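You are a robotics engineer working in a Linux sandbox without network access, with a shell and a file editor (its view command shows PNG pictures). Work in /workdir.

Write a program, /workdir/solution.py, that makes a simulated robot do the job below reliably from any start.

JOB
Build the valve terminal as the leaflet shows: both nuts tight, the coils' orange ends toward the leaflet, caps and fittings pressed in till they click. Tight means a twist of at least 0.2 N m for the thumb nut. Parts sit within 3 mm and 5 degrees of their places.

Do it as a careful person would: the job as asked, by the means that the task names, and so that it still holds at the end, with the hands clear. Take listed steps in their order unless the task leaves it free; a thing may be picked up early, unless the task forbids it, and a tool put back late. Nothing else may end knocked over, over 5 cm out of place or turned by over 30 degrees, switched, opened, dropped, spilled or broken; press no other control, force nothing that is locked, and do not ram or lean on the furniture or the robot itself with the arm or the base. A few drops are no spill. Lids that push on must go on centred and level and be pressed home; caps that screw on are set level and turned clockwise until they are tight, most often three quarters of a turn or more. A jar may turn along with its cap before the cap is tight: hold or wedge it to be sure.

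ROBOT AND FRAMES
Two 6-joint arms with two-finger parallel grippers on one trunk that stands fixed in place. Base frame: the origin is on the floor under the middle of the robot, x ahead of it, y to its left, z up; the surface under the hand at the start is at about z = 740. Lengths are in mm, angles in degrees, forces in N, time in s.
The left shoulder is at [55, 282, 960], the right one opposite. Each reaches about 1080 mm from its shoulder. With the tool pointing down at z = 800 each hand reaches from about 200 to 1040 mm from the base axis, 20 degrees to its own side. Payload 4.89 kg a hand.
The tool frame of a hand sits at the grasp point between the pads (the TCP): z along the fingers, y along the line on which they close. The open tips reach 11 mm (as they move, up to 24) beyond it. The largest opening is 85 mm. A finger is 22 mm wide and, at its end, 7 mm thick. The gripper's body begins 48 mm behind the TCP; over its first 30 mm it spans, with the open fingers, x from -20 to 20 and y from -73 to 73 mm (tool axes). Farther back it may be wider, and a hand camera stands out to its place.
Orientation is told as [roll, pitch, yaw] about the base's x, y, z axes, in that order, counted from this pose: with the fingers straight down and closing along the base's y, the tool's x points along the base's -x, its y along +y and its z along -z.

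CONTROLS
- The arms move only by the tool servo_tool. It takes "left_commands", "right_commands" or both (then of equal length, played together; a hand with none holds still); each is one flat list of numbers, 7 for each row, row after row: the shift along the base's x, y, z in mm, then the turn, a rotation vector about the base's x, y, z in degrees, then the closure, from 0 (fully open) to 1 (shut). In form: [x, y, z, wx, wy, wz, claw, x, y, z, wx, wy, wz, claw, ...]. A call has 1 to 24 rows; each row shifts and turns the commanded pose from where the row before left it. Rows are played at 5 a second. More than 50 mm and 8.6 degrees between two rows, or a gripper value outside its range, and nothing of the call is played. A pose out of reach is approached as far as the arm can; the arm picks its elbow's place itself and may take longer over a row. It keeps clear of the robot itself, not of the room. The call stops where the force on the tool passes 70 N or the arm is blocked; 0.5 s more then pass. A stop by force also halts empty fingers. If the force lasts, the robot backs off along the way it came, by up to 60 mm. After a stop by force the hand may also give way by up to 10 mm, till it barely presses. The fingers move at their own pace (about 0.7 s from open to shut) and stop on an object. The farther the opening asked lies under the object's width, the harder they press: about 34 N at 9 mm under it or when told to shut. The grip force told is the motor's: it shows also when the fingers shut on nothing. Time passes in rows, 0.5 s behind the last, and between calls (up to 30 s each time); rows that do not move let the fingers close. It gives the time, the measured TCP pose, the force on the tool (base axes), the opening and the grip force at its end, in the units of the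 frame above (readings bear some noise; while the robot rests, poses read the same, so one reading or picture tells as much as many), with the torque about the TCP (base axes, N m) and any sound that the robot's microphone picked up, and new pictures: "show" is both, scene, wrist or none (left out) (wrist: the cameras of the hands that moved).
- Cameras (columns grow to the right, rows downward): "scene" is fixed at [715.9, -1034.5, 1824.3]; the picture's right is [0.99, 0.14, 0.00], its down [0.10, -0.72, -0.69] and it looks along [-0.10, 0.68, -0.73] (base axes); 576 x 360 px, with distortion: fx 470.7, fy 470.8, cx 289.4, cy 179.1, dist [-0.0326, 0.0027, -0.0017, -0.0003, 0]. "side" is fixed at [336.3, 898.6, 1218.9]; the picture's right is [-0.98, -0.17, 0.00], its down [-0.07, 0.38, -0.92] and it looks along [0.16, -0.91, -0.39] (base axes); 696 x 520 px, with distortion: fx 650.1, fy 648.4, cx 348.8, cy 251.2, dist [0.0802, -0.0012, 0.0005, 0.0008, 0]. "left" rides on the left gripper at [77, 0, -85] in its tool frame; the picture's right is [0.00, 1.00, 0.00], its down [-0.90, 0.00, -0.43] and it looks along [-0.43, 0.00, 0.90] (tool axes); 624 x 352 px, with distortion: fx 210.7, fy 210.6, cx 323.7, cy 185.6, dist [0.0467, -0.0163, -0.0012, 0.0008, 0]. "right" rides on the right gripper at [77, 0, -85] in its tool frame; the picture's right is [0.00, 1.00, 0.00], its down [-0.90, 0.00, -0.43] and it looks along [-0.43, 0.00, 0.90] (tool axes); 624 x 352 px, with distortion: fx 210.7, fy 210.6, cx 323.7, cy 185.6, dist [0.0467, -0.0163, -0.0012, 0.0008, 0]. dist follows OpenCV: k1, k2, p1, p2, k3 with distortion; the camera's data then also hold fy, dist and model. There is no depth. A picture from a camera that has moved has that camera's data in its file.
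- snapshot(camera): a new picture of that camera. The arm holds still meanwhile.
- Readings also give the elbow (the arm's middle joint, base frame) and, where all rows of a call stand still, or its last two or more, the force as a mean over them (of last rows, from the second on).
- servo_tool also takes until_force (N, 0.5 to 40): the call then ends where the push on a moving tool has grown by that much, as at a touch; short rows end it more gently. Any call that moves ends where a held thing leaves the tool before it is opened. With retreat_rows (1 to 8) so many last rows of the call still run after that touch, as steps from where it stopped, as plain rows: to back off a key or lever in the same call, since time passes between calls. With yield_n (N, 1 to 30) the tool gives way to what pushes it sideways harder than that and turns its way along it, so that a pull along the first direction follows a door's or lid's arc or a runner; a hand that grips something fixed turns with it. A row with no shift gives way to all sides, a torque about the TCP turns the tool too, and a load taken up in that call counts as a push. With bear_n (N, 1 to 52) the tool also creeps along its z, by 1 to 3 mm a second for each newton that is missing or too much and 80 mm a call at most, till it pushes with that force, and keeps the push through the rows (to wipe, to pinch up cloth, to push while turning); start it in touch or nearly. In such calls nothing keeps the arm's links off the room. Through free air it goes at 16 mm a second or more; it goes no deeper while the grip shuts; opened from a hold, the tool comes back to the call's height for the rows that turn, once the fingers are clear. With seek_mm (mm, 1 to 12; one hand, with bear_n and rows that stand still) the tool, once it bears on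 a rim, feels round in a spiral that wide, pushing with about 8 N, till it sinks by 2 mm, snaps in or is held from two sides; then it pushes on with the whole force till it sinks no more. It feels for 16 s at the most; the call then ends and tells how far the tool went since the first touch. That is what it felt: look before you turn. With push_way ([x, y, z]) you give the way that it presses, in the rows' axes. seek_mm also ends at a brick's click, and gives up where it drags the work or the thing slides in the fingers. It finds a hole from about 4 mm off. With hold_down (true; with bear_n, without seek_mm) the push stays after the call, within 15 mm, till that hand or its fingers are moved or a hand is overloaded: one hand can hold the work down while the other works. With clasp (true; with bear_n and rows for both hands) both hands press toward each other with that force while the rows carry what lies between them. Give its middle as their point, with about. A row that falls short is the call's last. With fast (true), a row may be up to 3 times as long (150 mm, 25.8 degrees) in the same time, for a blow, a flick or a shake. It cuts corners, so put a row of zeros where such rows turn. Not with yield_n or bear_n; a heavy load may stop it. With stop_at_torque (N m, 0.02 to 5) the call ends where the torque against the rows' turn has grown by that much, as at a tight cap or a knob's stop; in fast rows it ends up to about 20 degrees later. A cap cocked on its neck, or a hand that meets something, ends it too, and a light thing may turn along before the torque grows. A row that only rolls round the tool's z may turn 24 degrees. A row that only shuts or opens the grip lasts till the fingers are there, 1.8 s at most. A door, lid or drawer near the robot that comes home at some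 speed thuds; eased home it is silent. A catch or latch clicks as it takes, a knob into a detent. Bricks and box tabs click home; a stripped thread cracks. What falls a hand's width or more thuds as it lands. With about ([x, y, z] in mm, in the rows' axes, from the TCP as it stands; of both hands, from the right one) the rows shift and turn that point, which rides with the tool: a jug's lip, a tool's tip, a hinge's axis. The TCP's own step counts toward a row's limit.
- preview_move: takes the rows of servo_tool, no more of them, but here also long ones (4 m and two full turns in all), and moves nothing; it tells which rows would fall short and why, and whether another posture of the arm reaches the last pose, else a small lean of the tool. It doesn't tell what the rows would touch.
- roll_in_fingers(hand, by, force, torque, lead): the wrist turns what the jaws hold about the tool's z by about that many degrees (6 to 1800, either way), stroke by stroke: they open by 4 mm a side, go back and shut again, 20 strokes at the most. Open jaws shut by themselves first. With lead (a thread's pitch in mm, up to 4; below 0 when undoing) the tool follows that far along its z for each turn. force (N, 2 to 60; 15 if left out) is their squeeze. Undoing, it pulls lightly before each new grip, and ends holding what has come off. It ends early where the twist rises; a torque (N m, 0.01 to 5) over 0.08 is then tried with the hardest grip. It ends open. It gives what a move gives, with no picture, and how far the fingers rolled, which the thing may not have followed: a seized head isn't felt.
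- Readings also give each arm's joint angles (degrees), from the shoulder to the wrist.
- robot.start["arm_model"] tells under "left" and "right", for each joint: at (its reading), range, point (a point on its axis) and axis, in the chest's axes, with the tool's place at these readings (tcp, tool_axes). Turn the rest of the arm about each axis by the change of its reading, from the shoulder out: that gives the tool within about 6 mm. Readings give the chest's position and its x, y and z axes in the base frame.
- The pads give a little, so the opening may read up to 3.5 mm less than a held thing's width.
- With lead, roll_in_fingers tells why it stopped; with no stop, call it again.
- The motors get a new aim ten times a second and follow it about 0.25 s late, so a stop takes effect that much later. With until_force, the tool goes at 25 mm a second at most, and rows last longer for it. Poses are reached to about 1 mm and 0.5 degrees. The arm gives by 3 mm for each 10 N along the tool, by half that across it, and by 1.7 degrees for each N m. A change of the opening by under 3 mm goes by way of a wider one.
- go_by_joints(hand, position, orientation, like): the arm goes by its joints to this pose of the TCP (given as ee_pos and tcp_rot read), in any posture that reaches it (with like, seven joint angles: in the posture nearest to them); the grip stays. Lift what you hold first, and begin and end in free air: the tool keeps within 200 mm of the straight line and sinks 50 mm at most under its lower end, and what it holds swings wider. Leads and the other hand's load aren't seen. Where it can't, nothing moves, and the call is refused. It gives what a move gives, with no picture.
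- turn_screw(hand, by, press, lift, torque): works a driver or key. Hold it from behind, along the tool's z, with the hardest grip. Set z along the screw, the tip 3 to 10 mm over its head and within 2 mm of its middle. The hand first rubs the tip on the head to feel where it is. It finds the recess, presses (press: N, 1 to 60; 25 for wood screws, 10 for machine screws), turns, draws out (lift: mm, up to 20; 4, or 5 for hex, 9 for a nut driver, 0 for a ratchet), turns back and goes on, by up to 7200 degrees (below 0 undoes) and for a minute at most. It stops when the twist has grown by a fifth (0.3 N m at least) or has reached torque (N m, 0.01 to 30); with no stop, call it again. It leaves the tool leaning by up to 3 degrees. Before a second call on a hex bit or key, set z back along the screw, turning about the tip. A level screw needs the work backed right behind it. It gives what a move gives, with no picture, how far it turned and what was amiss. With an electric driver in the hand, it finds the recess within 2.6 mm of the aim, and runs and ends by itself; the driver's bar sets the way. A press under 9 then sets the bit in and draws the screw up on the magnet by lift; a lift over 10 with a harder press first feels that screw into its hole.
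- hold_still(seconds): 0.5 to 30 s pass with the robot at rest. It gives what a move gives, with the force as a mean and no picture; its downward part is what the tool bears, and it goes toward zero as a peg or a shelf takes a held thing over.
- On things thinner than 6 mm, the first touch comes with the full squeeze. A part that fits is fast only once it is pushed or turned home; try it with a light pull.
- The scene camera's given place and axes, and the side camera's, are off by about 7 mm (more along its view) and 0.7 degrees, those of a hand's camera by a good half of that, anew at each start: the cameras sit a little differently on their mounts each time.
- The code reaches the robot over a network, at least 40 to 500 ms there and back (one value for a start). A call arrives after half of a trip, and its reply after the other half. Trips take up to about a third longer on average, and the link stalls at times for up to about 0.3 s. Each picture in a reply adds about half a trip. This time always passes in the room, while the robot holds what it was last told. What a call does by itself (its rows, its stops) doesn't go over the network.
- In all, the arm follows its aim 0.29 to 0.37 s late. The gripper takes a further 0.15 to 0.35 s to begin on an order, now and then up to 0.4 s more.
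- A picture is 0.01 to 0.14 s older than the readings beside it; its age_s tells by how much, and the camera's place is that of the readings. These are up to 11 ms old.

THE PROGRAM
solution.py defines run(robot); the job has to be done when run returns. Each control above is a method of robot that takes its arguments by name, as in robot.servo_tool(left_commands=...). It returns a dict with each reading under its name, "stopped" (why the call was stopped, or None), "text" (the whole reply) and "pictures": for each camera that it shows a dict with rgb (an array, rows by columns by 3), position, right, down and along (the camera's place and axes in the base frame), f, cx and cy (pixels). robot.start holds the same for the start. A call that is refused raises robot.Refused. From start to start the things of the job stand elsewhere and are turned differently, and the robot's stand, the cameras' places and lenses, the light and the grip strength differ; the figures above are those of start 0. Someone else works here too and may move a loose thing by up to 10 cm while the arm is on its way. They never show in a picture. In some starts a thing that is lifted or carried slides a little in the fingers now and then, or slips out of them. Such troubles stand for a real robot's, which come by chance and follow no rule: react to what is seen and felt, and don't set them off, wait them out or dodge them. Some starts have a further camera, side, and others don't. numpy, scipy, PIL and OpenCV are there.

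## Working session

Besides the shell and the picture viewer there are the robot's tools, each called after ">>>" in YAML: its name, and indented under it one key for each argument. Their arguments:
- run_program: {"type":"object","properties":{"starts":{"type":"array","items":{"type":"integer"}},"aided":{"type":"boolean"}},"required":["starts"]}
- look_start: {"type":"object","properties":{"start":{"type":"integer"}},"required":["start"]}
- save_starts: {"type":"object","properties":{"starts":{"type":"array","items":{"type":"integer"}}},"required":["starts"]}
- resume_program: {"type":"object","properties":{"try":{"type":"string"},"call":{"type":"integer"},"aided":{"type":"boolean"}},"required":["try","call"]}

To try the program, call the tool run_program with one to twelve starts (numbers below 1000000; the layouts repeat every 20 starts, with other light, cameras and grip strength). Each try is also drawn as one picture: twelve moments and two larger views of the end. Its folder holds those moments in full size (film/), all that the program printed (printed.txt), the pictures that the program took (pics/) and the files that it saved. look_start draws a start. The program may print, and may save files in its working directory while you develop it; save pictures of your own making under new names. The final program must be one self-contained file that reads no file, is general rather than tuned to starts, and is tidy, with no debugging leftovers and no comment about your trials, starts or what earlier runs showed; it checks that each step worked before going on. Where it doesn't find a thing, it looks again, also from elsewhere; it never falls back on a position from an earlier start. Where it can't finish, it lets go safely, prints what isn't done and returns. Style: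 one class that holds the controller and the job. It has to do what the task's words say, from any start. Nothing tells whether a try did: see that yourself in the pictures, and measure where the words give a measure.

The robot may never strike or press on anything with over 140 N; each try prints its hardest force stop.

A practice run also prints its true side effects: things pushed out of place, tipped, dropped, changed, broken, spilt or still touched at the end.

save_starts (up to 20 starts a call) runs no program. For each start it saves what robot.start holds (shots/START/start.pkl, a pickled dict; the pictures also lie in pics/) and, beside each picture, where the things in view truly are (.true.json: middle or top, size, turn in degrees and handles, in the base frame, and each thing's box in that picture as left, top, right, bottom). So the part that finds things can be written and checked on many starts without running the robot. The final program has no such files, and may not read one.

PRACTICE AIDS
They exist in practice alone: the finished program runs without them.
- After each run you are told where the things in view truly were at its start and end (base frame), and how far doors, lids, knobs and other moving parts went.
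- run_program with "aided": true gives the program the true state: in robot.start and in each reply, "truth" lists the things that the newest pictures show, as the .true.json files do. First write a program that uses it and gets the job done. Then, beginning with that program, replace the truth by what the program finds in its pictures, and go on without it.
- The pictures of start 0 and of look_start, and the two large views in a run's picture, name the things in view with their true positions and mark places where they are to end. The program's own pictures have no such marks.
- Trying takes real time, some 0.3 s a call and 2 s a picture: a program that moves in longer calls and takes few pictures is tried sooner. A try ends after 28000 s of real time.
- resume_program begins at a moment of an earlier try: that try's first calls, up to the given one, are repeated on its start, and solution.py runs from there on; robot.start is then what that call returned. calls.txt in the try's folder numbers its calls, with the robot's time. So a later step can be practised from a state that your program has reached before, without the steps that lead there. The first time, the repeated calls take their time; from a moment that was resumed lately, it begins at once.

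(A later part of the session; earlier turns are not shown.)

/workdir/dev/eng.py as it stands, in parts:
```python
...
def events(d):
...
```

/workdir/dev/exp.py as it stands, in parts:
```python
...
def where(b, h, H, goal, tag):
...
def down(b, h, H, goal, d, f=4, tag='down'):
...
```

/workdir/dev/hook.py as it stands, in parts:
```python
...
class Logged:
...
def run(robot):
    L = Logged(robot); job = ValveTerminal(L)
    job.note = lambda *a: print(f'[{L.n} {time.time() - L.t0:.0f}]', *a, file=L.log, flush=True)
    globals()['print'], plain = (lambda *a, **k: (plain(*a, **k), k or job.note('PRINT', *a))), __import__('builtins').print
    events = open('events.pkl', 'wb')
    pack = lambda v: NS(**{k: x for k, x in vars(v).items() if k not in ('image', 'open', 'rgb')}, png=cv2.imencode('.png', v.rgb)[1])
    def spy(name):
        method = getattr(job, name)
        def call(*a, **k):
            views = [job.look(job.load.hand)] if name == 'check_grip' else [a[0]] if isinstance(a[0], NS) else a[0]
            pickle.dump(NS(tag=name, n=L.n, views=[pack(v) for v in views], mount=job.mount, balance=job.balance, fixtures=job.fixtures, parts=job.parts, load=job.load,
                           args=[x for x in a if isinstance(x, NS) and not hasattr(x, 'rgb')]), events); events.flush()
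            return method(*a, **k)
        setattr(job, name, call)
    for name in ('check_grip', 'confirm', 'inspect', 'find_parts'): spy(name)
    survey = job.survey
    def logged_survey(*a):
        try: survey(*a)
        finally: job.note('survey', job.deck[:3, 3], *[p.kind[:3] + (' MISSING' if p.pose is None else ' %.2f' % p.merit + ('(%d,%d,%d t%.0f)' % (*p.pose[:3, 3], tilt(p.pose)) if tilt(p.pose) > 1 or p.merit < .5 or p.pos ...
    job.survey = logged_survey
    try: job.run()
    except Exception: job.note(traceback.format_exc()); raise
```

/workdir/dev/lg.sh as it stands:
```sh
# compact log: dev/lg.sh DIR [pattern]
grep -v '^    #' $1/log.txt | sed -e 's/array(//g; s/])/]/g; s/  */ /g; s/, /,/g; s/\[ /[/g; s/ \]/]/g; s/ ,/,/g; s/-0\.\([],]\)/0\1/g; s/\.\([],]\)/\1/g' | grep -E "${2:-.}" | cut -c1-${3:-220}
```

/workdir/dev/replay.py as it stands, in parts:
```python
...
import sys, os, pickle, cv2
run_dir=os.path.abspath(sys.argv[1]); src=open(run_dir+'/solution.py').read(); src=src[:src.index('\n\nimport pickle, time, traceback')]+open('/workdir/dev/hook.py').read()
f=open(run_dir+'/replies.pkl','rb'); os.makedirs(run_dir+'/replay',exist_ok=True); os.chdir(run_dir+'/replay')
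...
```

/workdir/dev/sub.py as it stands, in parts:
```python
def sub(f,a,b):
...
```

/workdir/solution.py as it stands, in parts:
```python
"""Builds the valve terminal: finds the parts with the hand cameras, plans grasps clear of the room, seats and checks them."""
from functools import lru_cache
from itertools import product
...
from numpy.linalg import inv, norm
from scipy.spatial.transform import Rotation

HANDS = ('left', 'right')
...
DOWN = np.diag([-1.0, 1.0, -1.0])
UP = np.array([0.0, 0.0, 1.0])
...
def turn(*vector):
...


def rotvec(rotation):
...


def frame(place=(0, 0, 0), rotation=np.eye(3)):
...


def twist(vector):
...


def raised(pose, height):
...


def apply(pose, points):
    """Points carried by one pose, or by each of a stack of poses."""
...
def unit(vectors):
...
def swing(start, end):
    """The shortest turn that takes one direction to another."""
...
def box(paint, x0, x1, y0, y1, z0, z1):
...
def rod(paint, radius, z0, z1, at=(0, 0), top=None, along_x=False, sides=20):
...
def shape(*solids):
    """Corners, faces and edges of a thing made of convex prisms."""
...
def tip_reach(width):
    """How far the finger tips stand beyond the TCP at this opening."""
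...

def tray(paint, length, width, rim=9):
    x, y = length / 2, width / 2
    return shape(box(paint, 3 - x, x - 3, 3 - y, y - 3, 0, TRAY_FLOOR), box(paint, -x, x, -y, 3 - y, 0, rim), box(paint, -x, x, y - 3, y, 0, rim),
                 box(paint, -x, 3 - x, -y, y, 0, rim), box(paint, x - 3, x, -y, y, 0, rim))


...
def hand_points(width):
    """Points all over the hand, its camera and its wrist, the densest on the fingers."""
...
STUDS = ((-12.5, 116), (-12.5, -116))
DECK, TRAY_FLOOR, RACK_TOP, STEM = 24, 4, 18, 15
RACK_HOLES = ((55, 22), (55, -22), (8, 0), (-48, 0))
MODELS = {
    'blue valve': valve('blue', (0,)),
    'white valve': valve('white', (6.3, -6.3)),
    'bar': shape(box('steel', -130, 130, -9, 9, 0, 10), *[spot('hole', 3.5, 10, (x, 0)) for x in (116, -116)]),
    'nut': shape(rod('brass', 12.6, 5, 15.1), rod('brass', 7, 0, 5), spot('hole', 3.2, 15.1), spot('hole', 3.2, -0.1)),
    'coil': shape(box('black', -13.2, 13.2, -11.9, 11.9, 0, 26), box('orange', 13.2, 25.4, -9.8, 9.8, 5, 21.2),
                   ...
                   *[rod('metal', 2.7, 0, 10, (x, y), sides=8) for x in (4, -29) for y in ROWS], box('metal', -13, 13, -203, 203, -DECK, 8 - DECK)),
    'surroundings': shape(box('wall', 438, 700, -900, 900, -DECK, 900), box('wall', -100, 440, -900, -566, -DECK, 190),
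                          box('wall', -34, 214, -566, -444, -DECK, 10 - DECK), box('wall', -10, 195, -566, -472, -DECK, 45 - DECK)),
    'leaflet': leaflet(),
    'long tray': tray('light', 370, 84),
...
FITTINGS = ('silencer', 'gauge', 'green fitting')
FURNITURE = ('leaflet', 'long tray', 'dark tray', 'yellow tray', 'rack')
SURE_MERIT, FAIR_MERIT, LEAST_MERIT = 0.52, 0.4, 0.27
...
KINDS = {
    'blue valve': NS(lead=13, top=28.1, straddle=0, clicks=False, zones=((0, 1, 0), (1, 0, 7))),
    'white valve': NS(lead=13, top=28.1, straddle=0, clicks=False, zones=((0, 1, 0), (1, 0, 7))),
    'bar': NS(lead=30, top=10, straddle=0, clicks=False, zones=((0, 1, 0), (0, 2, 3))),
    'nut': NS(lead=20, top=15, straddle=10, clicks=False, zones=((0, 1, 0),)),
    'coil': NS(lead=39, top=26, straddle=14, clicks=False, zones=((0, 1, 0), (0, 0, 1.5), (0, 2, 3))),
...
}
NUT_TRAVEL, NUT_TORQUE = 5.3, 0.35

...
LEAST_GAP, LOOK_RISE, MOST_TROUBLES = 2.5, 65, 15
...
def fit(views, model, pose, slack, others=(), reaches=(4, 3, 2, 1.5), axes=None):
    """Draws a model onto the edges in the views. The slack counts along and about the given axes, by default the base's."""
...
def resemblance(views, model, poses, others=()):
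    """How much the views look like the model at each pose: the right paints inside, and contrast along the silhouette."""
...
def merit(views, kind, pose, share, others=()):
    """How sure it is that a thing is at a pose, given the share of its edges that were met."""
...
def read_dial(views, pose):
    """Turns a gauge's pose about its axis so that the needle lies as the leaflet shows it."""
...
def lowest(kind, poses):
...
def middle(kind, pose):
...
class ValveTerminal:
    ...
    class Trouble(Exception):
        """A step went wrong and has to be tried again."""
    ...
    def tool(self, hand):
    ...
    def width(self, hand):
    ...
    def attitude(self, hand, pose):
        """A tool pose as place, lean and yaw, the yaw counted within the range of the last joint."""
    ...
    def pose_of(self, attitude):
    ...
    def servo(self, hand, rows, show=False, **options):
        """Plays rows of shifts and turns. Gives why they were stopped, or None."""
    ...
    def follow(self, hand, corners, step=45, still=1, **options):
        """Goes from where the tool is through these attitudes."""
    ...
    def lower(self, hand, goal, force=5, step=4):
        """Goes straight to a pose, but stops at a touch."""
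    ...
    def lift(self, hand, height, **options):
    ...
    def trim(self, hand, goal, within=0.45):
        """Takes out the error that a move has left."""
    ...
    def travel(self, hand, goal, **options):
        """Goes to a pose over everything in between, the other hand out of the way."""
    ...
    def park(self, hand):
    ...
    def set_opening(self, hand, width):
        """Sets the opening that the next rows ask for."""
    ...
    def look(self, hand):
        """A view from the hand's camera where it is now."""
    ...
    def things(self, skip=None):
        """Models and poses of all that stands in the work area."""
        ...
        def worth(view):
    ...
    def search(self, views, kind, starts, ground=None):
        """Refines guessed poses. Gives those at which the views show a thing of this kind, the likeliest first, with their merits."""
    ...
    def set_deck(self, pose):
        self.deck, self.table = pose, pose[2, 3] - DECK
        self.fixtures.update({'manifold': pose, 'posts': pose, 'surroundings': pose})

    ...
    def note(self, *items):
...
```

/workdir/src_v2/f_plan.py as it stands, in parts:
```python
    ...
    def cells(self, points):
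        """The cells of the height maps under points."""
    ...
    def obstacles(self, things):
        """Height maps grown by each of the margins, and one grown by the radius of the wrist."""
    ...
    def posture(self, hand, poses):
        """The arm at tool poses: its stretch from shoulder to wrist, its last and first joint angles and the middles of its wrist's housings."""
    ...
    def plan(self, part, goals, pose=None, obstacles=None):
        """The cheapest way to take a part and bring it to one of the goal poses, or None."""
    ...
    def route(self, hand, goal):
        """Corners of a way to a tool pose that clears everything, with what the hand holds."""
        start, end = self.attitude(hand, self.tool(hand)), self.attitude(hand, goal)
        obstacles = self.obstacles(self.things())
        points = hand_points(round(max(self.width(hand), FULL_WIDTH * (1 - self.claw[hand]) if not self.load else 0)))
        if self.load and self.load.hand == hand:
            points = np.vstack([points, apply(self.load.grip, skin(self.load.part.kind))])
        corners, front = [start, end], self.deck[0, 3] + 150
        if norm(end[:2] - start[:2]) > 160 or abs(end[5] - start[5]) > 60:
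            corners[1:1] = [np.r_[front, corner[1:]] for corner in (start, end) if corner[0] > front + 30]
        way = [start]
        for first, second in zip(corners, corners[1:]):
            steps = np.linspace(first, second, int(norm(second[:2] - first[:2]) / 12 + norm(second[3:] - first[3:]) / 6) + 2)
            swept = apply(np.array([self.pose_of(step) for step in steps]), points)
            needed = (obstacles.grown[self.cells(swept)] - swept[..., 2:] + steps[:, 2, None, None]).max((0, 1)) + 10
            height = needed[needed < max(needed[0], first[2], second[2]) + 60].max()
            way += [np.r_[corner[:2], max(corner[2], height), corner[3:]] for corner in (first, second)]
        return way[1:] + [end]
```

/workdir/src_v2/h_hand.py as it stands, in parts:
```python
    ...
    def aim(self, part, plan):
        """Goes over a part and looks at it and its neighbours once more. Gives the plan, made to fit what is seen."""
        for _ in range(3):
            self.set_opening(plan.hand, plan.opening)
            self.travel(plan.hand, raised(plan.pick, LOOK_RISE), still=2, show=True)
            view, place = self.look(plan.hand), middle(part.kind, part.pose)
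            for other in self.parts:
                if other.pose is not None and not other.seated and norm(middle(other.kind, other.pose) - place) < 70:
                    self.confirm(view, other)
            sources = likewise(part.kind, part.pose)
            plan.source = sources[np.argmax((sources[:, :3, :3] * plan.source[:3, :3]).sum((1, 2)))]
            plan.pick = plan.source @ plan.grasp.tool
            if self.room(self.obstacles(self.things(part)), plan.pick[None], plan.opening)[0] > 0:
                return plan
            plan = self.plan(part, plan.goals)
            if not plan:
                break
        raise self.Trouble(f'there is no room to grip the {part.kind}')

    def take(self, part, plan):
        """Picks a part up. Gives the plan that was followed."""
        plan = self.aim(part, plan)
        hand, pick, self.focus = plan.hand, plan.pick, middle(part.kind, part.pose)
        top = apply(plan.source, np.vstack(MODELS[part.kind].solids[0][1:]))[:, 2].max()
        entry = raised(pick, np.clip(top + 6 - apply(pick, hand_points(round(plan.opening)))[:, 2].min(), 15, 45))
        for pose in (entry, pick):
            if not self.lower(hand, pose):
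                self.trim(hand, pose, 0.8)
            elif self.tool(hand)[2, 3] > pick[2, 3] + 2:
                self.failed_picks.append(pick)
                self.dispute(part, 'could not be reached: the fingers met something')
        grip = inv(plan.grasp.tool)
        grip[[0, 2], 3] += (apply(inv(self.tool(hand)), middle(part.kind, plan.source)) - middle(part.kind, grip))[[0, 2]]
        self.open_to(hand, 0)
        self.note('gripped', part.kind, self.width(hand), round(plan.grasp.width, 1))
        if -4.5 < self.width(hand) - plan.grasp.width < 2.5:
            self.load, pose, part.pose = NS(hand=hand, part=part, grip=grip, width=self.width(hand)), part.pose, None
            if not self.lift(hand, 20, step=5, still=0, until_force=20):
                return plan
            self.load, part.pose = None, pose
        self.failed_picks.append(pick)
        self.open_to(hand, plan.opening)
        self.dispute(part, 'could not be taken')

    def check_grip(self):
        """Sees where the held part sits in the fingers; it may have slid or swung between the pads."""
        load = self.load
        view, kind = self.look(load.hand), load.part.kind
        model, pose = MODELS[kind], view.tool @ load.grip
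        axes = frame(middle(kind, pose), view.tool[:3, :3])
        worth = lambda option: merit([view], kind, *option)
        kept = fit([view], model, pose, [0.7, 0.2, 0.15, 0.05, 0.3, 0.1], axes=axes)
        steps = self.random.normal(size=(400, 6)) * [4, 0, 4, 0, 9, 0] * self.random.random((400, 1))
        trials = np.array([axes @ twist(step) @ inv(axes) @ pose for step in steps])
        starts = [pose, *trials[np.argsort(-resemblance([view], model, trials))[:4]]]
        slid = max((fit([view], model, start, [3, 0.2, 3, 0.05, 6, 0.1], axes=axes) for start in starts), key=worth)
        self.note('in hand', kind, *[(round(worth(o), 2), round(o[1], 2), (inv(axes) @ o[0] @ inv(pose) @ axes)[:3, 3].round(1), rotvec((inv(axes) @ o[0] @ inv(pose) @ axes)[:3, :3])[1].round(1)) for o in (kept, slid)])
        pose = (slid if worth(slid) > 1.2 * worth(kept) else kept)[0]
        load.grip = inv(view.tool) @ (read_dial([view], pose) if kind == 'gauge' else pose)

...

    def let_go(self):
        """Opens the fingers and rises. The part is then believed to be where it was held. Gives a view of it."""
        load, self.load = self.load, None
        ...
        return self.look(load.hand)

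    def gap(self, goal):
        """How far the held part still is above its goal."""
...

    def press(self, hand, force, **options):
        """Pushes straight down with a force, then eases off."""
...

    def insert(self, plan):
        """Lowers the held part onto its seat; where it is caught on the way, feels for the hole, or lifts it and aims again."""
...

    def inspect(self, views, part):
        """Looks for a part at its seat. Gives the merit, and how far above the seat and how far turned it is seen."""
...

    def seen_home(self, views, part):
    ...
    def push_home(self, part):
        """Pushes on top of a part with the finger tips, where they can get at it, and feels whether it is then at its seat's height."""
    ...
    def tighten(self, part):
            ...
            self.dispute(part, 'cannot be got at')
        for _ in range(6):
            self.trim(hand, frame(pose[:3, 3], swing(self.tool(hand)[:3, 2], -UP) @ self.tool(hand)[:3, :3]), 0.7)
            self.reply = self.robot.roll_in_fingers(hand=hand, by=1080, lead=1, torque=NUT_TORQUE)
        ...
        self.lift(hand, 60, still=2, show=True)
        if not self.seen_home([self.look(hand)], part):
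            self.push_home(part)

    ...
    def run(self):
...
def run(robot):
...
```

```bash
cd /workdir && python3 - <<'E'
import sys; sys.path.insert(0,'dev')
from sub import sub
sub('a_','from functools import lru_cache','import re\nfrom functools import lru_cache')
sub('a_','from scipy.spatial.transform import Rotation','from scipy.spatial import KDTree\nfrom scipy.spatial.transform import Rotation')
sub('b_',"""def tray(paint, length, width, rim=9):
    x, y = length / 2, width / 2
    return shape(box(paint, 3 - x, x - 3, 3 - y, y - 3, 0, TRAY_FLOOR), box(paint, -x, x, -y, 3 - y, 0, rim), box(paint, -x, x, y - 3, y, 0, rim),
                 box(paint, -x, 3 - x, -y, y, 0, rim), box(paint, x - 3, x, -y, y, 0, rim))
""","""def tray(paint, length, width, *contents):
    x, y = length / 2, width / 2
    rims = ((-x, x, -y, 3 - y), (-x, x, y - 3, y), (-x, 3 - x, -y, y), (x - 3, x, -y, y))
    return shape(box(paint, 3 - x, x - 3, 3 - y, y - 3, 0, TRAY_FLOOR), *[box(paint, *rim, 0, TRAY_RIM) for rim in rims], *contents)
""")
sub('b_',"DECK, TRAY_FLOOR, RACK_TOP, STEM = 24, 4, 18, 15","DECK, TRAY_FLOOR, TRAY_RIM, RACK_TOP, STEM = 24, 4, 9, 18, 15")
sub('b_',"""shape(box('wall', 438, 700, -900, 900, -DECK, 900), box('wall', -100, 440, -900, -566, -DECK, 190),
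                          box('wall', -34, 214, -566, -444, -DECK, 10 - DECK), box('wall', -10, 195, -566, -472, -DECK, 45 - DECK)),
""","""shape(box('wall', 438, 700, -900, 900, -DECK, 900), box('wall', 30, 440, -900, -570, -DECK, 190),
                          box('wall', -100, 30, -900, -660, -DECK, 190)),
    'cup tray': tray('light', 242, 101, *[rod('cup', 20, TRAY_FLOOR, 33, (x, 0)) for x in (-72, 0, 72)]),
""")
sub('b_',"FURNITURE = ('leaflet', 'long tray', 'dark tray', 'yellow tray', 'rack')","TRAYS = ('long tray', 'dark tray', 'yellow tray')\nFURNITURE = ('leaflet', *TRAYS, 'rack')")
sub('g_',"self.fixtures.update({'manifold': pose, 'posts': pose, 'surroundings': pose})","self.fixtures.update({'manifold': pose, 'posts': pose, 'surroundings': pose, 'cup tray': pose @ frame(CUP_TRAY)})")
sub('b_',"RACK_HOLES = ((55, 22)","CUP_TRAY = (90, -496, -DECK)\nRACK_HOLES = ((55, 22)")
sub('b_',"NUT_TRAVEL, NUT_TORQUE = 5.3, 0.35","NUT_TRAVEL, NUT_TORQUE, TIGHT = 5.3, 0.32, 0.2")
# route
s=open('src/f_plan.py').read(); i=s.index("        way = [start]\n")
s=s[:i]+'''        legs = [np.linspace(first, second, int(norm(second[:2] - first[:2]) / 12 + norm(second[3:] - first[3:]) / 6) + 2)[1:]
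                for first, second in zip(corners, corners[1:])]
        steps = np.vstack([start, *legs])
        swept = apply(np.array([self.pose_of(step) for step in steps]), points)
        needed = (obstacles.grown[self.cells(swept)] - swept[..., 2:] + steps[:, 2, None, None]).max(1) + 10
        needed = np.where(needed < np.maximum(needed[:, :1], max(start[2], end[2])) + 60, needed, 0).max(1)
        heights = np.maximum(steps[:, 2], maximum_filter1d(needed, 7))
        bends = [0]
        while bends[-1] < len(steps) - 1:
            ahead = heights[bends[-1]:]
            bends.append(len(steps) - 1 - np.argmax(((ahead[1:] - ahead[0]) / np.arange(1, len(ahead))).round(3)[::-1]))
        steps[:, 2] = np.interp(np.arange(len(steps)), bends, heights[bends])
        return [*steps[sorted({*bends, *np.cumsum([len(leg) for leg in legs])})], end]
'''
s=s.replace('"""Corners of a way to a tool pose that clears everything, with what the hand holds."""','"""Corners of a way to a tool pose: a low arch that clears everything, with what the hand holds."""')
open('src/f_plan.py','w').write(s)
sub('a_','from scipy.spatial import KDTree','from scipy.ndimage import maximum_filter1d\nfrom scipy.spatial import KDTree')
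E
cat > /tmp/ed.py <<'E'
import sys; sys.path.insert(0,'dev')
from sub import sub
s=open('src/h_hand.py').read()
def between(a,b,new):
    global s
    i=s.index(a); j=s.index(b,i); s=s[:i]+new+s[j:]
between("    def check_grip(self):","    def let_go(self):",'''    def check_grip(self, disturbed):
        """Sees where the held part sits in the fingers; it may have sunk or swung between the pads, above all if it was disturbed."""
        load = self.load
        view, kind = self.look(load.hand), load.part.kind
        model, pose = MODELS[kind], view.tool @ load.grip
        axes = frame(middle(kind, pose), view.tool[:3, :3])
        sinking = np.outer(np.arange(2, 14, 1.5), np.r_[-view.tool[2, :3] * [1, 0, 1], 0, 0, 0])
        swinging = self.random.normal(size=(400, 6)) * [4, 0, 4, 0, 9, 0] * self.random.random((400, 1))
        options = []
        for steps, slack, weight in (([], [0.7, 0.2, 0.15, 0.05, 0.3, 0.1], 1), (sinking, [0.15, 0.2, 2, 0.05, 0.5, 0.1], 0.87),
                                     (swinging, [3, 0.2, 3, 0.05, 6, 0.1], 0.88 if disturbed else 0.74)):
            trials = np.array([axes @ twist(step) @ inv(axes) @ pose for step in [np.zeros(6), *steps]])
            for index in {0, *np.argsort(-resemblance([view], model, trials))[:4]}:
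                fitted, share = fit([view], model, trials[index], slack, axes=axes)
                options.append((weight * merit([view], kind, fitted, share), fitted))
        value, fitted = max(options, key=lambda option: option[0])
        self.note('in hand', kind, round(options[0][0], 2), round(value, 2), (inv(axes) @ fitted @ inv(pose) @ axes)[:3, 3].round(1), rotvec((inv(axes) @ fitted @ inv(pose) @ axes)[:3, :3])[1].round(1))
        load.grip = inv(view.tool) @ (read_dial([view], fitted) if kind == 'gauge' else fitted)

    def hover(self, goal, goals, height, disturbed=False):
        """Brings the held part over its goal, by what a look at it shows. Gives the goal, which may be another of the same worth."""
        load = self.load
        first = raised(goal, height + 5) @ inv(load.grip)
        self.travel(load.hand, first, step=30, still=2, show=True)
        self.check_grip(disturbed)
        costs = self.costs(load.hand, self.obstacles(self.things()), np.concatenate([goal[None], goals]) @ inv(load.grip), load.width, height)
        if not np.isfinite(costs[0]) and np.isfinite(costs.min()):
            goal = goals[costs.argmin() - 1]
        second = raised(goal, height + 5) @ inv(load.grip)
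        if norm(rotvec(first[:3, :3].T @ second[:3, :3])) > 6:
            self.travel(load.hand, second, step=30)
        self.trim(load.hand, raised(second, -5))
        return goal

''')
between("    def gap(self, goal):","    def press(",'''    def offset(self, goal):
        """How far the held part still is beside its goal, and how far above it."""
        shift = (self.tool(self.load.hand) @ self.load.grip - goal)[:3, 3]
        return norm(shift[:2]), shift[2]

''')
between("    def insert(self, plan):","    def inspect(",'''    def thread(self, goal, attempt):
        """Lowers the held part onto its goal; where it is caught on the way, feels for the hole. Gives whether it got there."""
        load, self.heard = self.load, ''
        hand, kind, spec = load.hand, load.part.kind, KINDS[load.part.kind]
        home = lambda: self.offset(goal)[0] < 4.5 and (self.offset(goal)[1] < 1.8 or spec.clicks and 'snap' in self.heard)
        sideways = unit(np.cross(self.tool(hand)[:3, 1], UP))
        for shift in (0, 1.5, -1.5, 3, -3, 0) if kind in FITTINGS else [(0, 0, 1.5, -1.5)[attempt]]:
            pose = frame(shift * sideways) @ goal @ inv(load.grip)
            if norm((self.tool(hand) - pose)[:2, 3]) > 0.6:
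                self.lift(hand, spec.lead - self.offset(goal)[1], step=6, still=0)
                self.trim(hand, raised(pose, spec.lead))
            self.lower(hand, raised(pose, -3), force=4, step=2.5)
            self.note('lowered', kind, round(self.offset(goal)[1], 1), self.heard)
            if self.offset(goal)[1] < STEM - 4:
                break
        for _ in range(4):
            beside, above = self.offset(goal)
            if home() or beside > 4.5:
                break
            self.press(hand, 16 if spec.clicks else 10, seek_mm=2.5 + attempt / 2)
            self.note('sought', kind, np.round(self.offset(goal), 1), self.heard)
            if self.offset(goal)[1] > above - 2:
                break
        return home()

    def insert(self, plan):
        """Puts the held part on its seat, aiming anew as often as it misses, and presses it in if it is to click."""
        hand, part, spec, goal = self.load.hand, self.load.part, KINDS[self.load.part.kind], plan.goal
        resting = NUT_TRAVEL if part.kind == 'nut' else 0
        for attempt in range(4):
            goal = self.hover(goal, plan.goals, spec.lead, attempt > 0)
            self.focus = goal[:3, 3]
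            if self.thread(raised(goal, resting), attempt):
                break
            self.lift(hand, spec.lead + 5 - self.offset(goal)[1], step=6)
        else:
            raise self.Trouble(f'the {part.kind} does not go onto its seat')
        if spec.clicks and 'snap' not in self.heard:
            self.press(hand, 25)
            self.note('pressed', part.kind, round(self.offset(goal)[1], 1), self.heard)
        view = self.let_go()
        part.pose = raised(goal, resting)
        if not self.seen_home([view], part) or spec.clicks and 'snap' not in self.heard:
            self.push_home(part)

''')
between("        for _ in range(6):\n            self.trim(hand, frame(pose","        if not self.seen_home([self.look(hand)], part):",'''        reached = 0
        for _ in range(7):
            self.trim(hand, frame(pose[:3, 3], swing(self.tool(hand)[:3, 2], -UP) @ self.tool(hand)[:3, :3]), 0.7)
            self.reply = self.robot.roll_in_fingers(hand=hand, by=1080, lead=1, force=28, torque=NUT_TORQUE)
            self.set_opening(hand, self.width(hand))
            slipping = re.search(r'at about (\\d+\\.\\d+) N m', self.reply['text'])
            reached = max(reached, float(slipping[1]) if slipping else NUT_TORQUE * ('rose to the torque' in self.reply['text']))
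            if reached > 1.25 * TIGHT:
                break
        self.lift(hand, 60, still=2, show=True)
        if reached < TIGHT:
            raise self.Trouble('the nut does not get tight')
''')
between("            if not self.lift(hand, 20, step=5, still=0, until_force=20):","                return plan\n            self.load, part.pose = None, pose",'''            stuck_on = self.rim_under(part.kind, pose)
            if self.pull_off(stuck_on) if stuck_on else not self.lift(hand, 20, step=5, still=0, until_force=20):
''')
between("    def check_grip(","    def check_grip(",'''    def rim_under(self, kind, pose):
        """The tray whose rim runs through the foot of a part, which may then be wedged on it; or None."""
        for name in TRAYS:
            if name in self.fixtures and lowest(kind, pose) < self.table + TRAY_RIM - 2:
                outside = (abs(apply(inv(self.fixtures[name]), middle(kind, pose))) - MODELS[name].corners.max(0))[:2].max()
                if abs(outside + 1.5) < 6:
                    return name

    def tray_hold(self, name, hand, other):
        """The pose at which a hand's shut tips best hold a tray down against the other hand's pull, or None."""
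        pose, half, pulling = self.fixtures[name], MODELS[name].corners.max(0)[:2], self.tool(other)
        pulled = apply(inv(pose), pulling[:3, 3])[:2]
        poses, leverage = [], []
        for spot in product(*[np.linspace(20 - limit, limit - 20, int(limit / 7)) for limit in half]):
            place = apply(pose, (*spot, TRAY_FLOOR))
            away = (place - pulling[:3, 3]) * [1, 1, 0]
            for lean, yaw in product((20, 35), range(0, 360, 45)) if 50 < norm(away) < 170 else ():
                rotation = turn(*lean * unit(np.cross(UP, away))) @ turn(0, 0, yaw) @ DOWN
                poses.append(frame(place - rotation[:, 2] * tip_reach(0) + [0, 0, 12], rotation))
                leverage.append(np.r_[(half - pulled) / (half - spot), (half + pulled) / (half + spot)].max())
        costs = 6 * np.array(leverage) + self.costs(hand, self.obstacles(self.things()), np.array(poses), -2 * LEAST_GAP, 60)
        taken = KDTree(np.vstack([apply(raised(pulling, rise), hand_points(round(self.width(other)))) for rise in (0, 25)]))
        for index in np.argsort(costs)[:np.isfinite(costs).sum()]:
            wrists = self.posture(hand, poses[index]).housings[:, None] - self.posture(other, pulling).housings
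            if norm(wrists, axis=2).min() > 190 and taken.query(apply(poses[index], hand_points(0)), distance_upper_bound=45)[0].min() > 40:
                return poses[index]

    def pull_off(self, name):
        """Works the gripped part off a tray's rim while the other hand holds the tray down. Gives whether it came up."""
        hand = self.load.hand
        helper = HANDS[hand == 'left']
        pose = self.tray_hold(name, helper, hand)
        self.note('hold', name, helper, pose is not None and self.attitude(helper, pose).round())
        if pose is not None:
            self.set_opening(helper, 0)
            self.parked.discard(helper)
            if not self.follow(helper, self.route(helper, raised(pose, 40))) and self.lower(helper, raised(pose, -18), force=4):
                self.press(helper, 35, hold_down=True)
        rows = [[0, 0, 0.5, 0, 0, 6 * sign] for sign in (1, 1, -1, -1, -1, -1, 1, 1) * 3]
        for i in range(0, 24, 2):
            self.servo(hand, rows[i:i + 2]); self.note('pull', self.reply[hand + '_force'], self.reply[hand + '_torque'], self.reply[helper + '_force'], self.reply[helper + '_ee_pos'])
        stopped = self.lift(hand, 15, step=5, still=0, until_force=20)
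        if pose is not None:
            self.lift(helper, 60)
            self.park(helper)
        return not stopped

''')
open('src/h_hand.py','w').write(s)
E
python3 /tmp/ed.py && cat > dev/build.py <<'E'
import sys, glob, pickle, base64, zlib
s = ''.join(open(f).read() for f in sorted(glob.glob('/workdir/src/*.py')))
a = sys.argv[1:]
if a[:1] == ['dev']:
    state, opts = None, dict(x.split('=') for x in a[1:])
    if 'run' in opts:   # resume with the state of the last event up to call n; the first `seated` parts are seated
        f = open(f'/workdir/runs/{opts["run"]}/events.pkl', 'rb')
        while True:
            try: e = pickle.load(f)
            except EOFError: break
            if e.n > int(opts['n']): break
            last = e
        for p in last.parts[:int(opts.get('seated', 0))]: p.seated = True
        tolist = lambda x: None if x is None else x.tolist()
        state = dict(mount={k: tolist(v) for k, v in last.mount.items()}, balance={k: tolist(v) for k, v in last.balance.items()}, fixtures={k: tolist(v) for k, v in last.fixtures.items()},
                     parts=[(tolist(p.pose), p.seated) for p in last.parts])
    s += f'\nSTATE = {state!r}\nOPTS = {opts!r}\n' + open('/workdir/dev/hook.py').read()
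open('/workdir/solution.py', 'w').write(s); compile(s, 'solution.py', 'exec'); print(len(s.split('\n')), 'lines')
E
python3 - <<'E'
s=open('/workdir/dev/hook.py').read()
s=s.replace("""    try: job.run()
""","""    if STATE:
        job.mount = {k: np.array(v) for k, v in STATE['mount'].items()}; job.balance = {k: np.float32(v) for k, v in STATE['balance'].items()}
        job.fixtures = {k: np.array(v) for k, v in STATE['fixtures'].items()}; job.set_deck(job.fixtures['manifold']); job.calibrated = True
        for p, (pose, seated) in zip(job.parts, STATE['parts']): p.pose, p.seated = None if pose is None else np.array(pose), seated
        for h in HANDS: job.set_opening(h, job.width(h))
        job.busy = min(HANDS, key=lambda h: abs(job.tool(h)[1, 3] - job.deck[1, 3]))
        job.find_manifold = lambda: None
        def first():
            job.survey = logged_survey
            if OPTS.get('survey'): logged_survey()
        job.survey = first
    class Enough(BaseException): pass
    fill = job.fill
    def limited_fill(slot):
        if [p is slot for p in job.parts].index(True) >= int(OPTS.get('until', 99)) or time.time() - L.t0 > float(OPTS.get('limit', 5000)): raise Enough()
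        return fill(slot)
    job.fill = limited_fill
    try: job.run()
    except Enough: print('DEV STOP')
""")
s=s.replace("[a[0]] if isinstance(a[0], NS) else a[0]","[a[0]] if isinstance(a[0], NS) else a[0] if name == 'inspect' or OPTS.get('full', 1) else []")
open('/workdir/dev/hook.py','w').write(s)
E
python3 dev/build.py dev run=013_start11 n=144 seated=6 until=7 limit=400
```

```text
1609 lines
```

>>> resume_program:
  try: "013_start11"
  call: 144
  aided: true

```text
start 11: the program ran to its end; ended at 1076 s after 142 calls; force stops 0; side effects: none; picture: runs/014_start11/film.png
truly, at the start (base frame, mm): blue solenoid valve middle [711.0, 448.0, 772.0], turned -92.0 degrees; solenoid coil middle [664.0, -296.0, 757.0], turned 100.0 degrees; white solenoid valve middle [661.0, 320.0, 776.0], turned 94.0 degrees; solenoid coil middle [486.0, -71.0, 753.0], turned -25.0 degrees; white solenoid valve middle [859.0, 375.0, 772.0], turned 85.0 degrees; solenoid coil middle [730.0, -180.0, 753.0], turned 101.0 degrees; blue solenoid valve middle [784.0, 249.0, 776.0], turned -90.0 degrees; solenoid coil middle [482.0, -293.0, 753.0], turned 81.0 degrees; clamp bar middle [739.0, -10.0, 745.0], turned -90.0 degrees; red coil cap middle [957.0, 280.0, 747.0], turned -82.0 degrees; red coil cap middle [471.0, 2.0, 747.0], turned -13.0 degrees; red coil cap middle [931.0, 325.0, 747.0], turned -69.0 degrees; red coil cap middle [708.0, 49.0, 747.0], turned 88.0 degrees; thumb nut middle [864.0, -32.0, 752.0], turned -177.0 degrees; thumb nut middle [831.0, 146.0, 751.0], turned 131.0 degrees; exhaust silencer middle [891.0, -311.0, 765.0], turned -4.0 degrees
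truly, at the end (base frame, mm): blue solenoid valve middle [643.0, 65.0, 796.0], turned -89.0 degrees; solenoid coil middle [664.0, -296.0, 757.0], turned 100.0 degrees; white solenoid valve middle [642.0, 15.0, 796.0], turned -89.0 degrees; solenoid coil middle [486.0, -71.0, 753.0], turned -25.0 degrees; white solenoid valve middle [642.0, -35.0, 796.0], turned -90.0 degrees; solenoid coil middle [730.0, -180.0, 753.0], turned 101.0 degrees; blue solenoid valve middle [643.0, -85.0, 796.0], turned -89.0 degrees; solenoid coil middle [482.0, -293.0, 753.0], turned 81.0 degrees; clamp bar middle [635.0, -9.0, 797.0], turned -90.0 degrees; red coil cap middle [957.0, 280.0, 747.0], turned -82.0 degrees; red coil cap middle [471.0, 2.0, 747.0], turned -13.0 degrees; red coil cap middle [931.0, 325.0, 747.0], turned -69.0 degrees; red coil cap middle [708.0, 49.0, 747.0], turned 88.0 degrees; thumb nut middle [849.0, -6.0, 753.0], turned -171.0 degrees; thumb nut middle [635.0, 106.0, 810.0], turned 92.0 degrees; exhaust silencer middle [891.0, -311.0, 765.0], turned -4.0 degrees
Trouble: the nut slipped out of the fingers.
Trouble: the nut slipped out of the fingers.
Trouble: the nut slipped out of the fingers.
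DEV STOP
```

```bash
cd /workdir && sh dev/lg.sh runs/014_start11 . 150 | head -24; sed -n '/#\(7\|8\|9\|10\|11\|12\|13\|2[4-9]\) /p' runs/014_start11/log.txt | cut -c1-250
```

```text
[0 3] plan nut ('right',5.2,[864,-31,774],[0,0,81],[0,0,15],38)
[2 9] confirm nut 0.77 0.68 [-0.1 -0.1 0]
[10 14] gripped nut 26.6 25.2
[10 15] hold long tray left [817. 83. 775. -32. -13. -45]
[14 26] pull [3.4,0.3,-2.3] [0.01,-0.08,-0.23] [-9.0,-0.2,36.2] [817.1,82.3,769.6]
[15 26] pull [4.4,0.5,-2.0] [0.02,-0.1,0.21] [-9.6,1.0,36.6] [817.1,82.3,769.6]
[16 27] pull [4.8,-0.4,-2.8] [-0.03,-0.1,0.21] [-9.0,1.2,36.5] [817.1,82.3,769.6]
[17 28] pull [2.5,-0.2,-7.8] [0.04,-0.1,-0.11] [-9.3,0.4,37.0] [817.2,82.3,769.6]
[18 29] pull [2.9,-0.8,-6.0] [-0.01,-0.11,-0.25] [-8.7,0.2,35.7] [817.2,82.3,769.6]
[19 30] pull [5.6,2.1,-8.1] [0.05,-0.13,0.16] [-8.5,0.4,36.6] [817.2,82.3,769.6]
[20 31] pull [3.2,0.4,-6.2] [-0.02,-0.08,0.19] [-9.5,0.4,36.1] [817.2,82.3,769.6]
[21 32] pull [2.0,-1.6,-4.2] [-0.03,-0.08,-0.14] [-9.2,0.4,35.9] [817.2,82.3,769.6]
[22 33] PRINT Trouble: the nut slipped out of the fingers.
[50 143] survey [647.74 -9.95 763.58] nut 0.68 coi 0.76 coi 0.70 coi 0.64 coi 0.61 cap 0.72 cap 0.71 cap 0.69 cap 0.58 sil 0.73 sil 0.62 gau 0.67 gre 
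[50 146] plan nut ('right',5.1,[861,-35,775],[14,-4,74],[4,-14,15],38)
[52 159] confirm nut 0.85 0.68 [-0.3 0.7 0]
[56 163] gripped nut 26.6 25.2
[56 164] hold long tray left [821. 56. 775. -32. -14. -45]
[60 172] pull [2.2,-2.5,0.2] [-0.01,-0.08,-0.3] [-9.6,1.2,35.5] [822.7,57.8,769.5]
[61 173] pull [4.1,-0.2,0.7] [-0.01,-0.08,0.24] [-9.5,1.7,35.8] [822.7,57.8,769.5]
[62 174] pull [-1.0,1.7,-4.0] [0.0,0.01,0.11] [-7.7,0.8,35.3] [822.9,57.7,769.5]
[63 175] pull [5.5,-2.1,-7.2] [-0.09,-0.08,-0.16] [-7.9,0.3,35.5] [823.1,57.6,769.6]
[64 176] pull [7.0,-1.5,-7.4] [-0.07,-0.04,-0.38] [-8.3,1.1,35.5] [823.1,57.6,769.6]
[65 177] pull [4.6,0.5,-5.4] [-0.03,-0.14,0.25] [-7.9,0.6,35.7] [823.1,57.6,769.6]
    #7 622s r servo 4 {'until_force': 5} [863.9, -31.6, 773.4] [0.1, -0.3, 80.4] F [0.6, 0.1, -0.1] w 37.9 
    #8 624s r servo 2  [862.9, -31.4, 774.2] [-0.4, 0.3, 80.9] F [-0.3, 0.0, 0.5] w 37.9 
    #9 625s r servo 2  [864.0, -31.7, 774.2] [0.1, 0.2, 80.9] F [-0.8, 0.2, -0.8] w 37.9 
    #10 626s r servo 1  [863.9, -31.7, 774.2] [0.1, -0.1, 80.5] F [-0.3, 0.1, -0.1] w 26.6 
    #11 631s l servo 16  [818.2, 85.4, 815.6] [-14.9, -31.4, -40.7] F [-0.3, -0.8, 0.0] w 0.1 
    #12 635s l servo 15 {'until_force': 4} [817.4, 81.9, 770.1] [-15.1, -31.9, -40.5] F [0.6, -0.6, 0.5] w 0.1 ["stopped in row 14 (left hand): the force on the tool changed by as much as was asked; the commanded pose now lies on the row's line, as f
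    #13 636s l servo 4 {'bear_n': 35, 'push_way': [0, 0, -1], 'hold_down': True} [817.1, 82.3, 769.6] [-15.2, -33.1, -40.6] F [-8.5, 0.4, 33.8] w 0.1 
    #24 655s l servo 17  [430.3, 559.3, 981.8] [-0.2, 0.8, 0.3] F [0.2, -0.4, 0.6] w 0.1 
    #25 661s r servo 18 {'show': 'wrist'} [852.8, -39.7, 891.1] [0.1, -0.1, 0.4] F [-0.3, 0.4, -0.7] w 0.0 
    #26 664s r servo 10 {'show': 'wrist'} [849.4, -34.1, 888.1] [0.2, -0.1, 59.8] F [-0.1, 1.1, 0.7] w 0.0 
    #27 669s r servo 22 {'show': 'wrist'} [859.2, -42.4, 888.9] [-0.1, 0.1, -60.0] F [-0.4, -0.1, 0.5] w 0.0 
    #28 673s r servo 13 {'show': 'wrist'} [704.0, -9.5, 875.7] [-0.2, 22.2, -0.1] F [0.4, 0.7, -0.6] w 0.0 
    #29 677s r servo 13 {'show': 'wrist'} [681.9, -21.4, 882.4] [-14.6, 2.5, -80.3] F [-0.4, 0.2, 1.3] w 0.0 
```

```bash
cd /workdir && sed -n '1,3p;155,159p' runs/014_start11/calls.txt; wc -l runs/014_start11/calls.txt; cat > dev/x1.py <<'E'
import numpy as np
def run(robot):
    def go(rows, claw=1, **k):
        r = robot.servo_tool(right_commands=[float(x) for row in rows for x in (*row, claw)], **k)
        print(r['right_ee_pos'], r['right_tcp_rot'], 'F', r['right_force'], 'T', r['right_torque'], 'w', r['right_grip_width'], 'L', r['left_force'], r['left_ee_pos'][2], (r['stopped'] or '')[:40])
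        return r
    r = go([[0] * 6] * 3)
    p = np.array([864, -32, 747.]); axis = np.array([0, 1., 0])
    for i in range(9):
        r = go([[0, 0, .4, *axis * 1.5]] * 2 + [[0] * 6] * 2, about=[float(x) for x in p - r['right_ee_pos']])
    for i in range(5):
        r = go([[0, 0, 1.5, 0, 0, 0]] * 2 + [[0] * 6] * 2, show='wrist' if i == 4 else 'none')
E
cp dev/x1.py solution.py
```

```text
1 3.6 s servo_tool
2 7.0 s servo_tool
3 10.7 s servo_tool
155 631.3 s servo_tool
156 634.7 s servo_tool
157 636.4 s servo_tool
158 637.7 s servo_tool
159 639.0 s servo_tool
286 runs/014_start11/calls.txt
```

```bash
cd /workdir && sed -i 's/axis = np.array(\[0, 1., 0\])/axis = np.array([0, -1., 0])/' dev/x1.py && cp dev/x1.py solution.py
```

```text
(no output)
```

>>> resume_program:
  try: "014_start11"
  call: 157

```text
start 11: the program ran to its end; ended at 662 s after 15 calls; force stops 0; side effects: vt smalls is still touched; picture: runs/015_start11/film.png
truly, at the start (base frame, mm): blue solenoid valve middle [711.0, 448.0, 772.0], turned -92.0 degrees; solenoid coil middle [664.0, -296.0, 757.0], turned 100.0 degrees; white solenoid valve middle [661.0, 320.0, 776.0], turned 94.0 degrees; solenoid coil middle [486.0, -71.0, 753.0], turned -25.0 degrees; white solenoid valve middle [859.0, 375.0, 772.0], turned 85.0 degrees; solenoid coil middle [730.0, -180.0, 753.0], turned 101.0 degrees; blue solenoid valve middle [784.0, 249.0, 776.0], turned -90.0 degrees; solenoid coil middle [482.0, -293.0, 753.0], turned 81.0 degrees; clamp bar middle [739.0, -10.0, 745.0], turned -90.0 degrees; red coil cap middle [957.0, 280.0, 747.0], turned -82.0 degrees; red coil cap middle [471.0, 2.0, 747.0], turned -13.0 degrees; red coil cap middle [931.0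, 325.0, 747.0], turned -69.0 degrees; red coil cap middle [708.0, 49.0, 747.0], turned 88.0 degrees; thumb nut middle [864.0, -32.0, 752.0], turned -177.0 degrees; thumb nut middle [831.0, 146.0, 751.0], turned 131.0 degrees; exhaust silencer middle [891.0, -311.0, 765.0], turned -4.0 degrees
truly, at the end (base frame, mm): blue solenoid valve middle [643.0, 65.0, 796.0], turned -89.0 degrees; solenoid coil middle [664.0, -296.0, 757.0], turned 100.0 degrees; white solenoid valve middle [642.0, 15.0, 796.0], turned -89.0 degrees; solenoid coil middle [486.0, -71.0, 753.0], turned -25.0 degrees; white solenoid valve middle [642.0, -35.0, 796.0], turned -90.0 degrees; solenoid coil middle [730.0, -180.0, 753.0], turned 101.0 degrees; blue solenoid valve middle [643.0, -85.0, 796.0], turned -89.0 degrees; solenoid coil middle [482.0, -293.0, 753.0], turned 81.0 degrees; clamp bar middle [635.0, -9.0, 797.0], turned -90.0 degrees; red coil cap middle [957.0, 280.0, 747.0], turned -82.0 degrees; red coil cap middle [471.0, 2.0, 747.0], turned -13.0 degrees; red coil cap middle [931.0, 325.0, 747.0], turned -69.0 degrees; red coil cap middle [708.0, 49.0, 747.0], turned 88.0 degrees; thumb nut middle [872.0, -30.0, 753.0], turned -171.0 degrees; thumb nut middle [635.0, 106.0, 810.0], turned 92.0 degrees; exhaust silencer middle [891.0, -311.0, 765.0], turned -4.0 degrees
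[863.6, -31.8, 773.9] [-0.1, -0.1, 80.5] F [3.2, 0.2, -0.5] T [0.01, -0.1, -0.06] w 25.9 L [-9.2, 0.6, 35.5] 769.6 
[862.7, -31.8, 774.1] [-2.7, -0.5, 80.8] F [6.1, 0.4, -0.7] T [0.01, 0.08, 0.17] w 25.9 L [-9.5, 0.8, 36.6] 769.6 
[861.6, -32.0, 774.8] [-5.4, -1.3, 80.6] F [4.8, 0.8, -1.8] T [0.02, 0.16, 0.03] w 26.3 L [-10.0, 0.3, 36.0] 769.6 
[860.4, -31.9, 775.0] [-8.5, -1.5, 80.7] F [5.1, 1.7, -1.6] T [0.03, 0.16, 0.08] w 26.9 L [-9.8, 0.9, 36.4] 769.6 
[859.1, -31.9, 775.4] [-11.8, -1.9, 80.8] F [9.7, 0.1, -0.1] T [0.05, 0.06, 0.02] w 26.9 L [-9.5, 0.8, 36.0] 769.6 
[857.4, -32.0, 776.0] [-14.7, -2.5, 80.9] F [10.2, 2.9, -1.3] T [0.07, 0.03, 0.02] w 27.3 L [-10.7, 0.5, 36.9] 769.6 
[856.0, -31.9, 776.3] [-17.7, -2.9, 81.0] F [8.2, 1.3, -5.1] T [0.03, 0.11, 0.0] w 27.3 L [-10.1, 0.2, 36.7] 769.6 
[850.8, -29.8, 782.3] [-20.7, -3.5, 81.2] F [-8.0, 3.2, 7.9] T [0.03, 0.07, 0.02] w 0.0 L [1.2, 1.7, 34.6] 769.5 
[849.7, -30.0, 781.6] [-23.6, -4.1, 81.6] F [-2.0, 4.1, 4.7] T [0.06, 0.03, 0.05] w 0.0 L [0.7, 1.0, 34.0] 769.5 
[848.4, -30.3, 781.1] [-26.6, -4.6, 81.6] F [-3.1, 1.9, 3.2] T [0.01, 0.02, 0.0] w 0.0 L [0.9, 1.0, 35.4] 769.5 
[848.6, -30.7, 781.6] [-26.5, -4.5, 81.6] F [-1.9, 1.7, -0.3] T [0.02, -0.01, -0.01] w 0.0 L [1.8, 1.4, 36.0] 769.5 stopped in row 4 (right hand): the held 
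[849.3, -29.9, 783.3] [-26.5, -4.5, 81.6] F [-0.3, 0.5, -0.1] T [0.02, 0.01, -0.01] w 0.0 L [1.2, 1.7, 34.1] 769.5 
[849.4, -30.3, 786.6] [-26.6, -4.5, 81.6] F [-0.5, -0.3, -0.4] T [0.0, 0.01, 0.02] w 0.0 L [1.2, 1.6, 36.3] 769.5 
[848.9, -30.7, 789.2] [-26.6, -4.5, 81.6] F [-0.1, -0.1, -0.2] T [-0.01, 0.03, 0.01] w 0.0 L [1.2, 1.4, 35.2] 769.5 
[849.5, -30.3, 792.4] [-26.6, -4.5, 81.6] F [0.2, -0.3, -0.5] T [0.06, -0.02, 0.01] w 0.0 L [1.4, 1.6, 34.6] 769.5
```

```bash
cd /workdir && cat > dev/x1.py <<'E'
import numpy as np
def run(robot):
    S = {'r': robot.start}
    def go(rows, claw=1, **k):
        r = S['r'] = robot.servo_tool(right_commands=[float(x) for row in rows for x in (*row, claw)], **k)
        print(r['right_ee_pos'], 'F', r['right_force'], 'T', r['right_torque'], 'w', r['right_grip_width'], 'L', r['left_force'], (r['stopped'] or '')[:40])
        return r
    def to(p, claw=1, **k):
        d = np.array(p, float) - S['r']['right_ee_pos']; n = int(np.linalg.norm(d) / 8) + 1
        return go([[*d / n, 0, 0, 0]] * n + [[0] * 6] * (0 if 'until_force' in k else 2), claw, **k)
    for i in range(6): go([[0, 0, 1.5, 0, 0, 0]] + [[0] * 6] * 3)
    to([864, -32, 774]); go([[0] * 6], .55)
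    to([864, -32, 800], .55, show='wrist'); go([[0] * 6], 1)
    to([881, -32, 795]); to([881, -32, 795]); to([881, -32, 775], until_force=4)
    for f in (20, 35, 52): go([[0] * 6] * 6, bear_n=f, push_way=[0, 0, -1])
    to([864, -32, 830], show='wrist')
E
cp dev/x1.py solution.py
```

```text
(no output)
```

>>> resume_program:
  try: "014_start11"
  call: 157

```text
start 11: the program ran to its end; ended at 669 s after 17 calls; force stops 1, the hardest at 70 N; side effects: vt smalls is still touched; picture: runs/016_start11/film.png
truly, at the start (base frame, mm): blue solenoid valve middle [711.0, 448.0, 772.0], turned -92.0 degrees; solenoid coil middle [664.0, -296.0, 757.0], turned 100.0 degrees; white solenoid valve middle [661.0, 320.0, 776.0], turned 94.0 degrees; solenoid coil middle [486.0, -71.0, 753.0], turned -25.0 degrees; white solenoid valve middle [859.0, 375.0, 772.0], turned 85.0 degrees; solenoid coil middle [730.0, -180.0, 753.0], turned 101.0 degrees; blue solenoid valve middle [784.0, 249.0, 776.0], turned -90.0 degrees; solenoid coil middle [482.0, -293.0, 753.0], turned 81.0 degrees; clamp bar middle [739.0, -10.0, 745.0], turned -90.0 degrees; red coil cap middle [957.0, 280.0, 747.0], turned -82.0 degrees; red coil cap middle [471.0, 2.0, 747.0], turned -13.0 degrees; red coil cap middle [931.0, 325.0, 747.0], turned -69.0 degrees; red coil cap middle [708.0, 49.0, 747.0], turned 88.0 degrees; thumb nut middle [864.0, -32.0, 752.0], turned -177.0 degrees; thumb nut middle [831.0, 146.0, 751.0], turned 131.0 degrees; exhaust silencer middle [891.0, -311.0, 765.0], turned -4.0 degrees
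truly, at the end (base frame, mm): blue solenoid valve middle [643.0, 65.0, 796.0], turned -89.0 degrees; solenoid coil middle [664.0, -296.0, 757.0], turned 100.0 degrees; white solenoid valve middle [642.0, 15.0, 796.0], turned -89.0 degrees; solenoid coil middle [486.0, -71.0, 753.0], turned -25.0 degrees; white solenoid valve middle [642.0, -35.0, 796.0], turned -90.0 degrees; solenoid coil middle [730.0, -180.0, 753.0], turned 101.0 degrees; blue solenoid valve middle [643.0, -85.0, 796.0], turned -89.0 degrees; solenoid coil middle [482.0, -293.0, 753.0], turned 81.0 degrees; clamp bar middle [635.0, -9.0, 797.0], turned -90.0 degrees; red coil cap middle [957.0, 280.0, 747.0], turned -82.0 degrees; red coil cap middle [471.0, 2.0, 747.0], turned -13.0 degrees; red coil cap middle [931.0, 325.0, 747.0], turned -69.0 degrees; red coil cap middle [708.0, 49.0, 747.0], turned 88.0 degrees; thumb nut middle [865.0, -32.0, 752.0], turned -173.0 degrees; thumb nut middle [635.0, 106.0, 810.0], turned 92.0 degrees; exhaust silencer middle [891.0, -311.0, 765.0], turned -4.0 degrees
[863.7, -31.8, 773.9] F [4.3, 0.9, -3.9] T [0.03, -0.13, -0.06] w 25.9 L [-9.5, 0.6, 35.7] 
[863.7, -31.8, 773.9] F [4.7, 0.5, -5.8] T [0.03, -0.12, 0.0] w 25.9 L [-9.6, 1.1, 36.3] 
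[863.6, -31.8, 774.0] F [6.5, 1.8, -6.8] T [0.05, -0.14, -0.01] w 25.9 L [-10.2, 0.6, 36.5] 
[863.6, -31.9, 774.1] F [6.3, 1.0, -9.8] T [0.05, -0.18, 0.03] w 25.9 L [-10.1, 0.2, 36.5] 
[863.4, -32.0, 774.2] F [7.1, 0.4, -12.0] T [0.04, -0.12, 0.02] w 25.9 L [-9.6, 0.4, 37.4] 
[863.1, -32.4, 775.5] F [5.7, 1.0, -12.2] T [0.05, -0.13, 0.03] w 25.9 L [-10.4, 0.5, 36.5] 
[863.1, -32.4, 775.6] F [3.3, 0.3, -9.2] T [0.01, -0.01, 0.05] w 25.9 L [-10.7, 0.4, 36.9] 
[863.7, -32.2, 774.9] F [0.4, -0.3, 0.9] T [0.03, -0.02, 0.03] w 38.5 L [-10.0, -0.3, 35.9] 
[864.8, -30.9, 805.7] F [0.6, 0.3, -0.8] T [0.02, -0.03, 0.01] w 38.5 L [-8.7, -0.8, 36.0] 
[864.9, -31.2, 805.7] F [0.0, 0.7, -0.3] T [0.0, 0.0, 0.01] w 0.0 L [-8.3, 0.7, 35.7] 
[880.6, -32.6, 795.8] F [0.2, -0.6, 0.2] T [0.01, -0.02, -0.03] w 0.0 L [-8.9, 0.0, 35.9] 
[881.2, -31.5, 794.7] F [0.6, -0.3, 0.5] T [0.02, -0.02, -0.01] w 0.0 L [-8.9, -0.6, 35.8] 
[881.7, -31.7, 783.8] F [0.0, 0.1, 1.3] T [-0.01, 0.0, -0.03] w 0.0 L [-8.5, 0.7, 36.1] stopped in row 3 (right hand): the force
[881.8, -31.6, 783.2] F [-1.5, -1.0, 19.5] T [-0.1, 0.12, 0.02] w 0.0 L [-7.1, -0.5, 34.3] 
[882.0, -31.5, 782.7] F [-2.6, -2.0, 35.8] T [-0.21, 0.25, -0.02] w 0.0 L [-6.9, 0.1, 34.0] 
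[883.8, -31.6, 783.1] F [-0.5, 0.2, 8.4] T [-0.06, 0.02, 0.03] w 0.0 L [-3.4, 2.6, 6.7] stopped in row 4 (right hand): the force
[864.3, -31.5, 828.2] F [0.2, 0.3, 0.0] T [0.0, 0.02, 0.01] w 0.0 L [-0.9, -0.6, 5.3]
```

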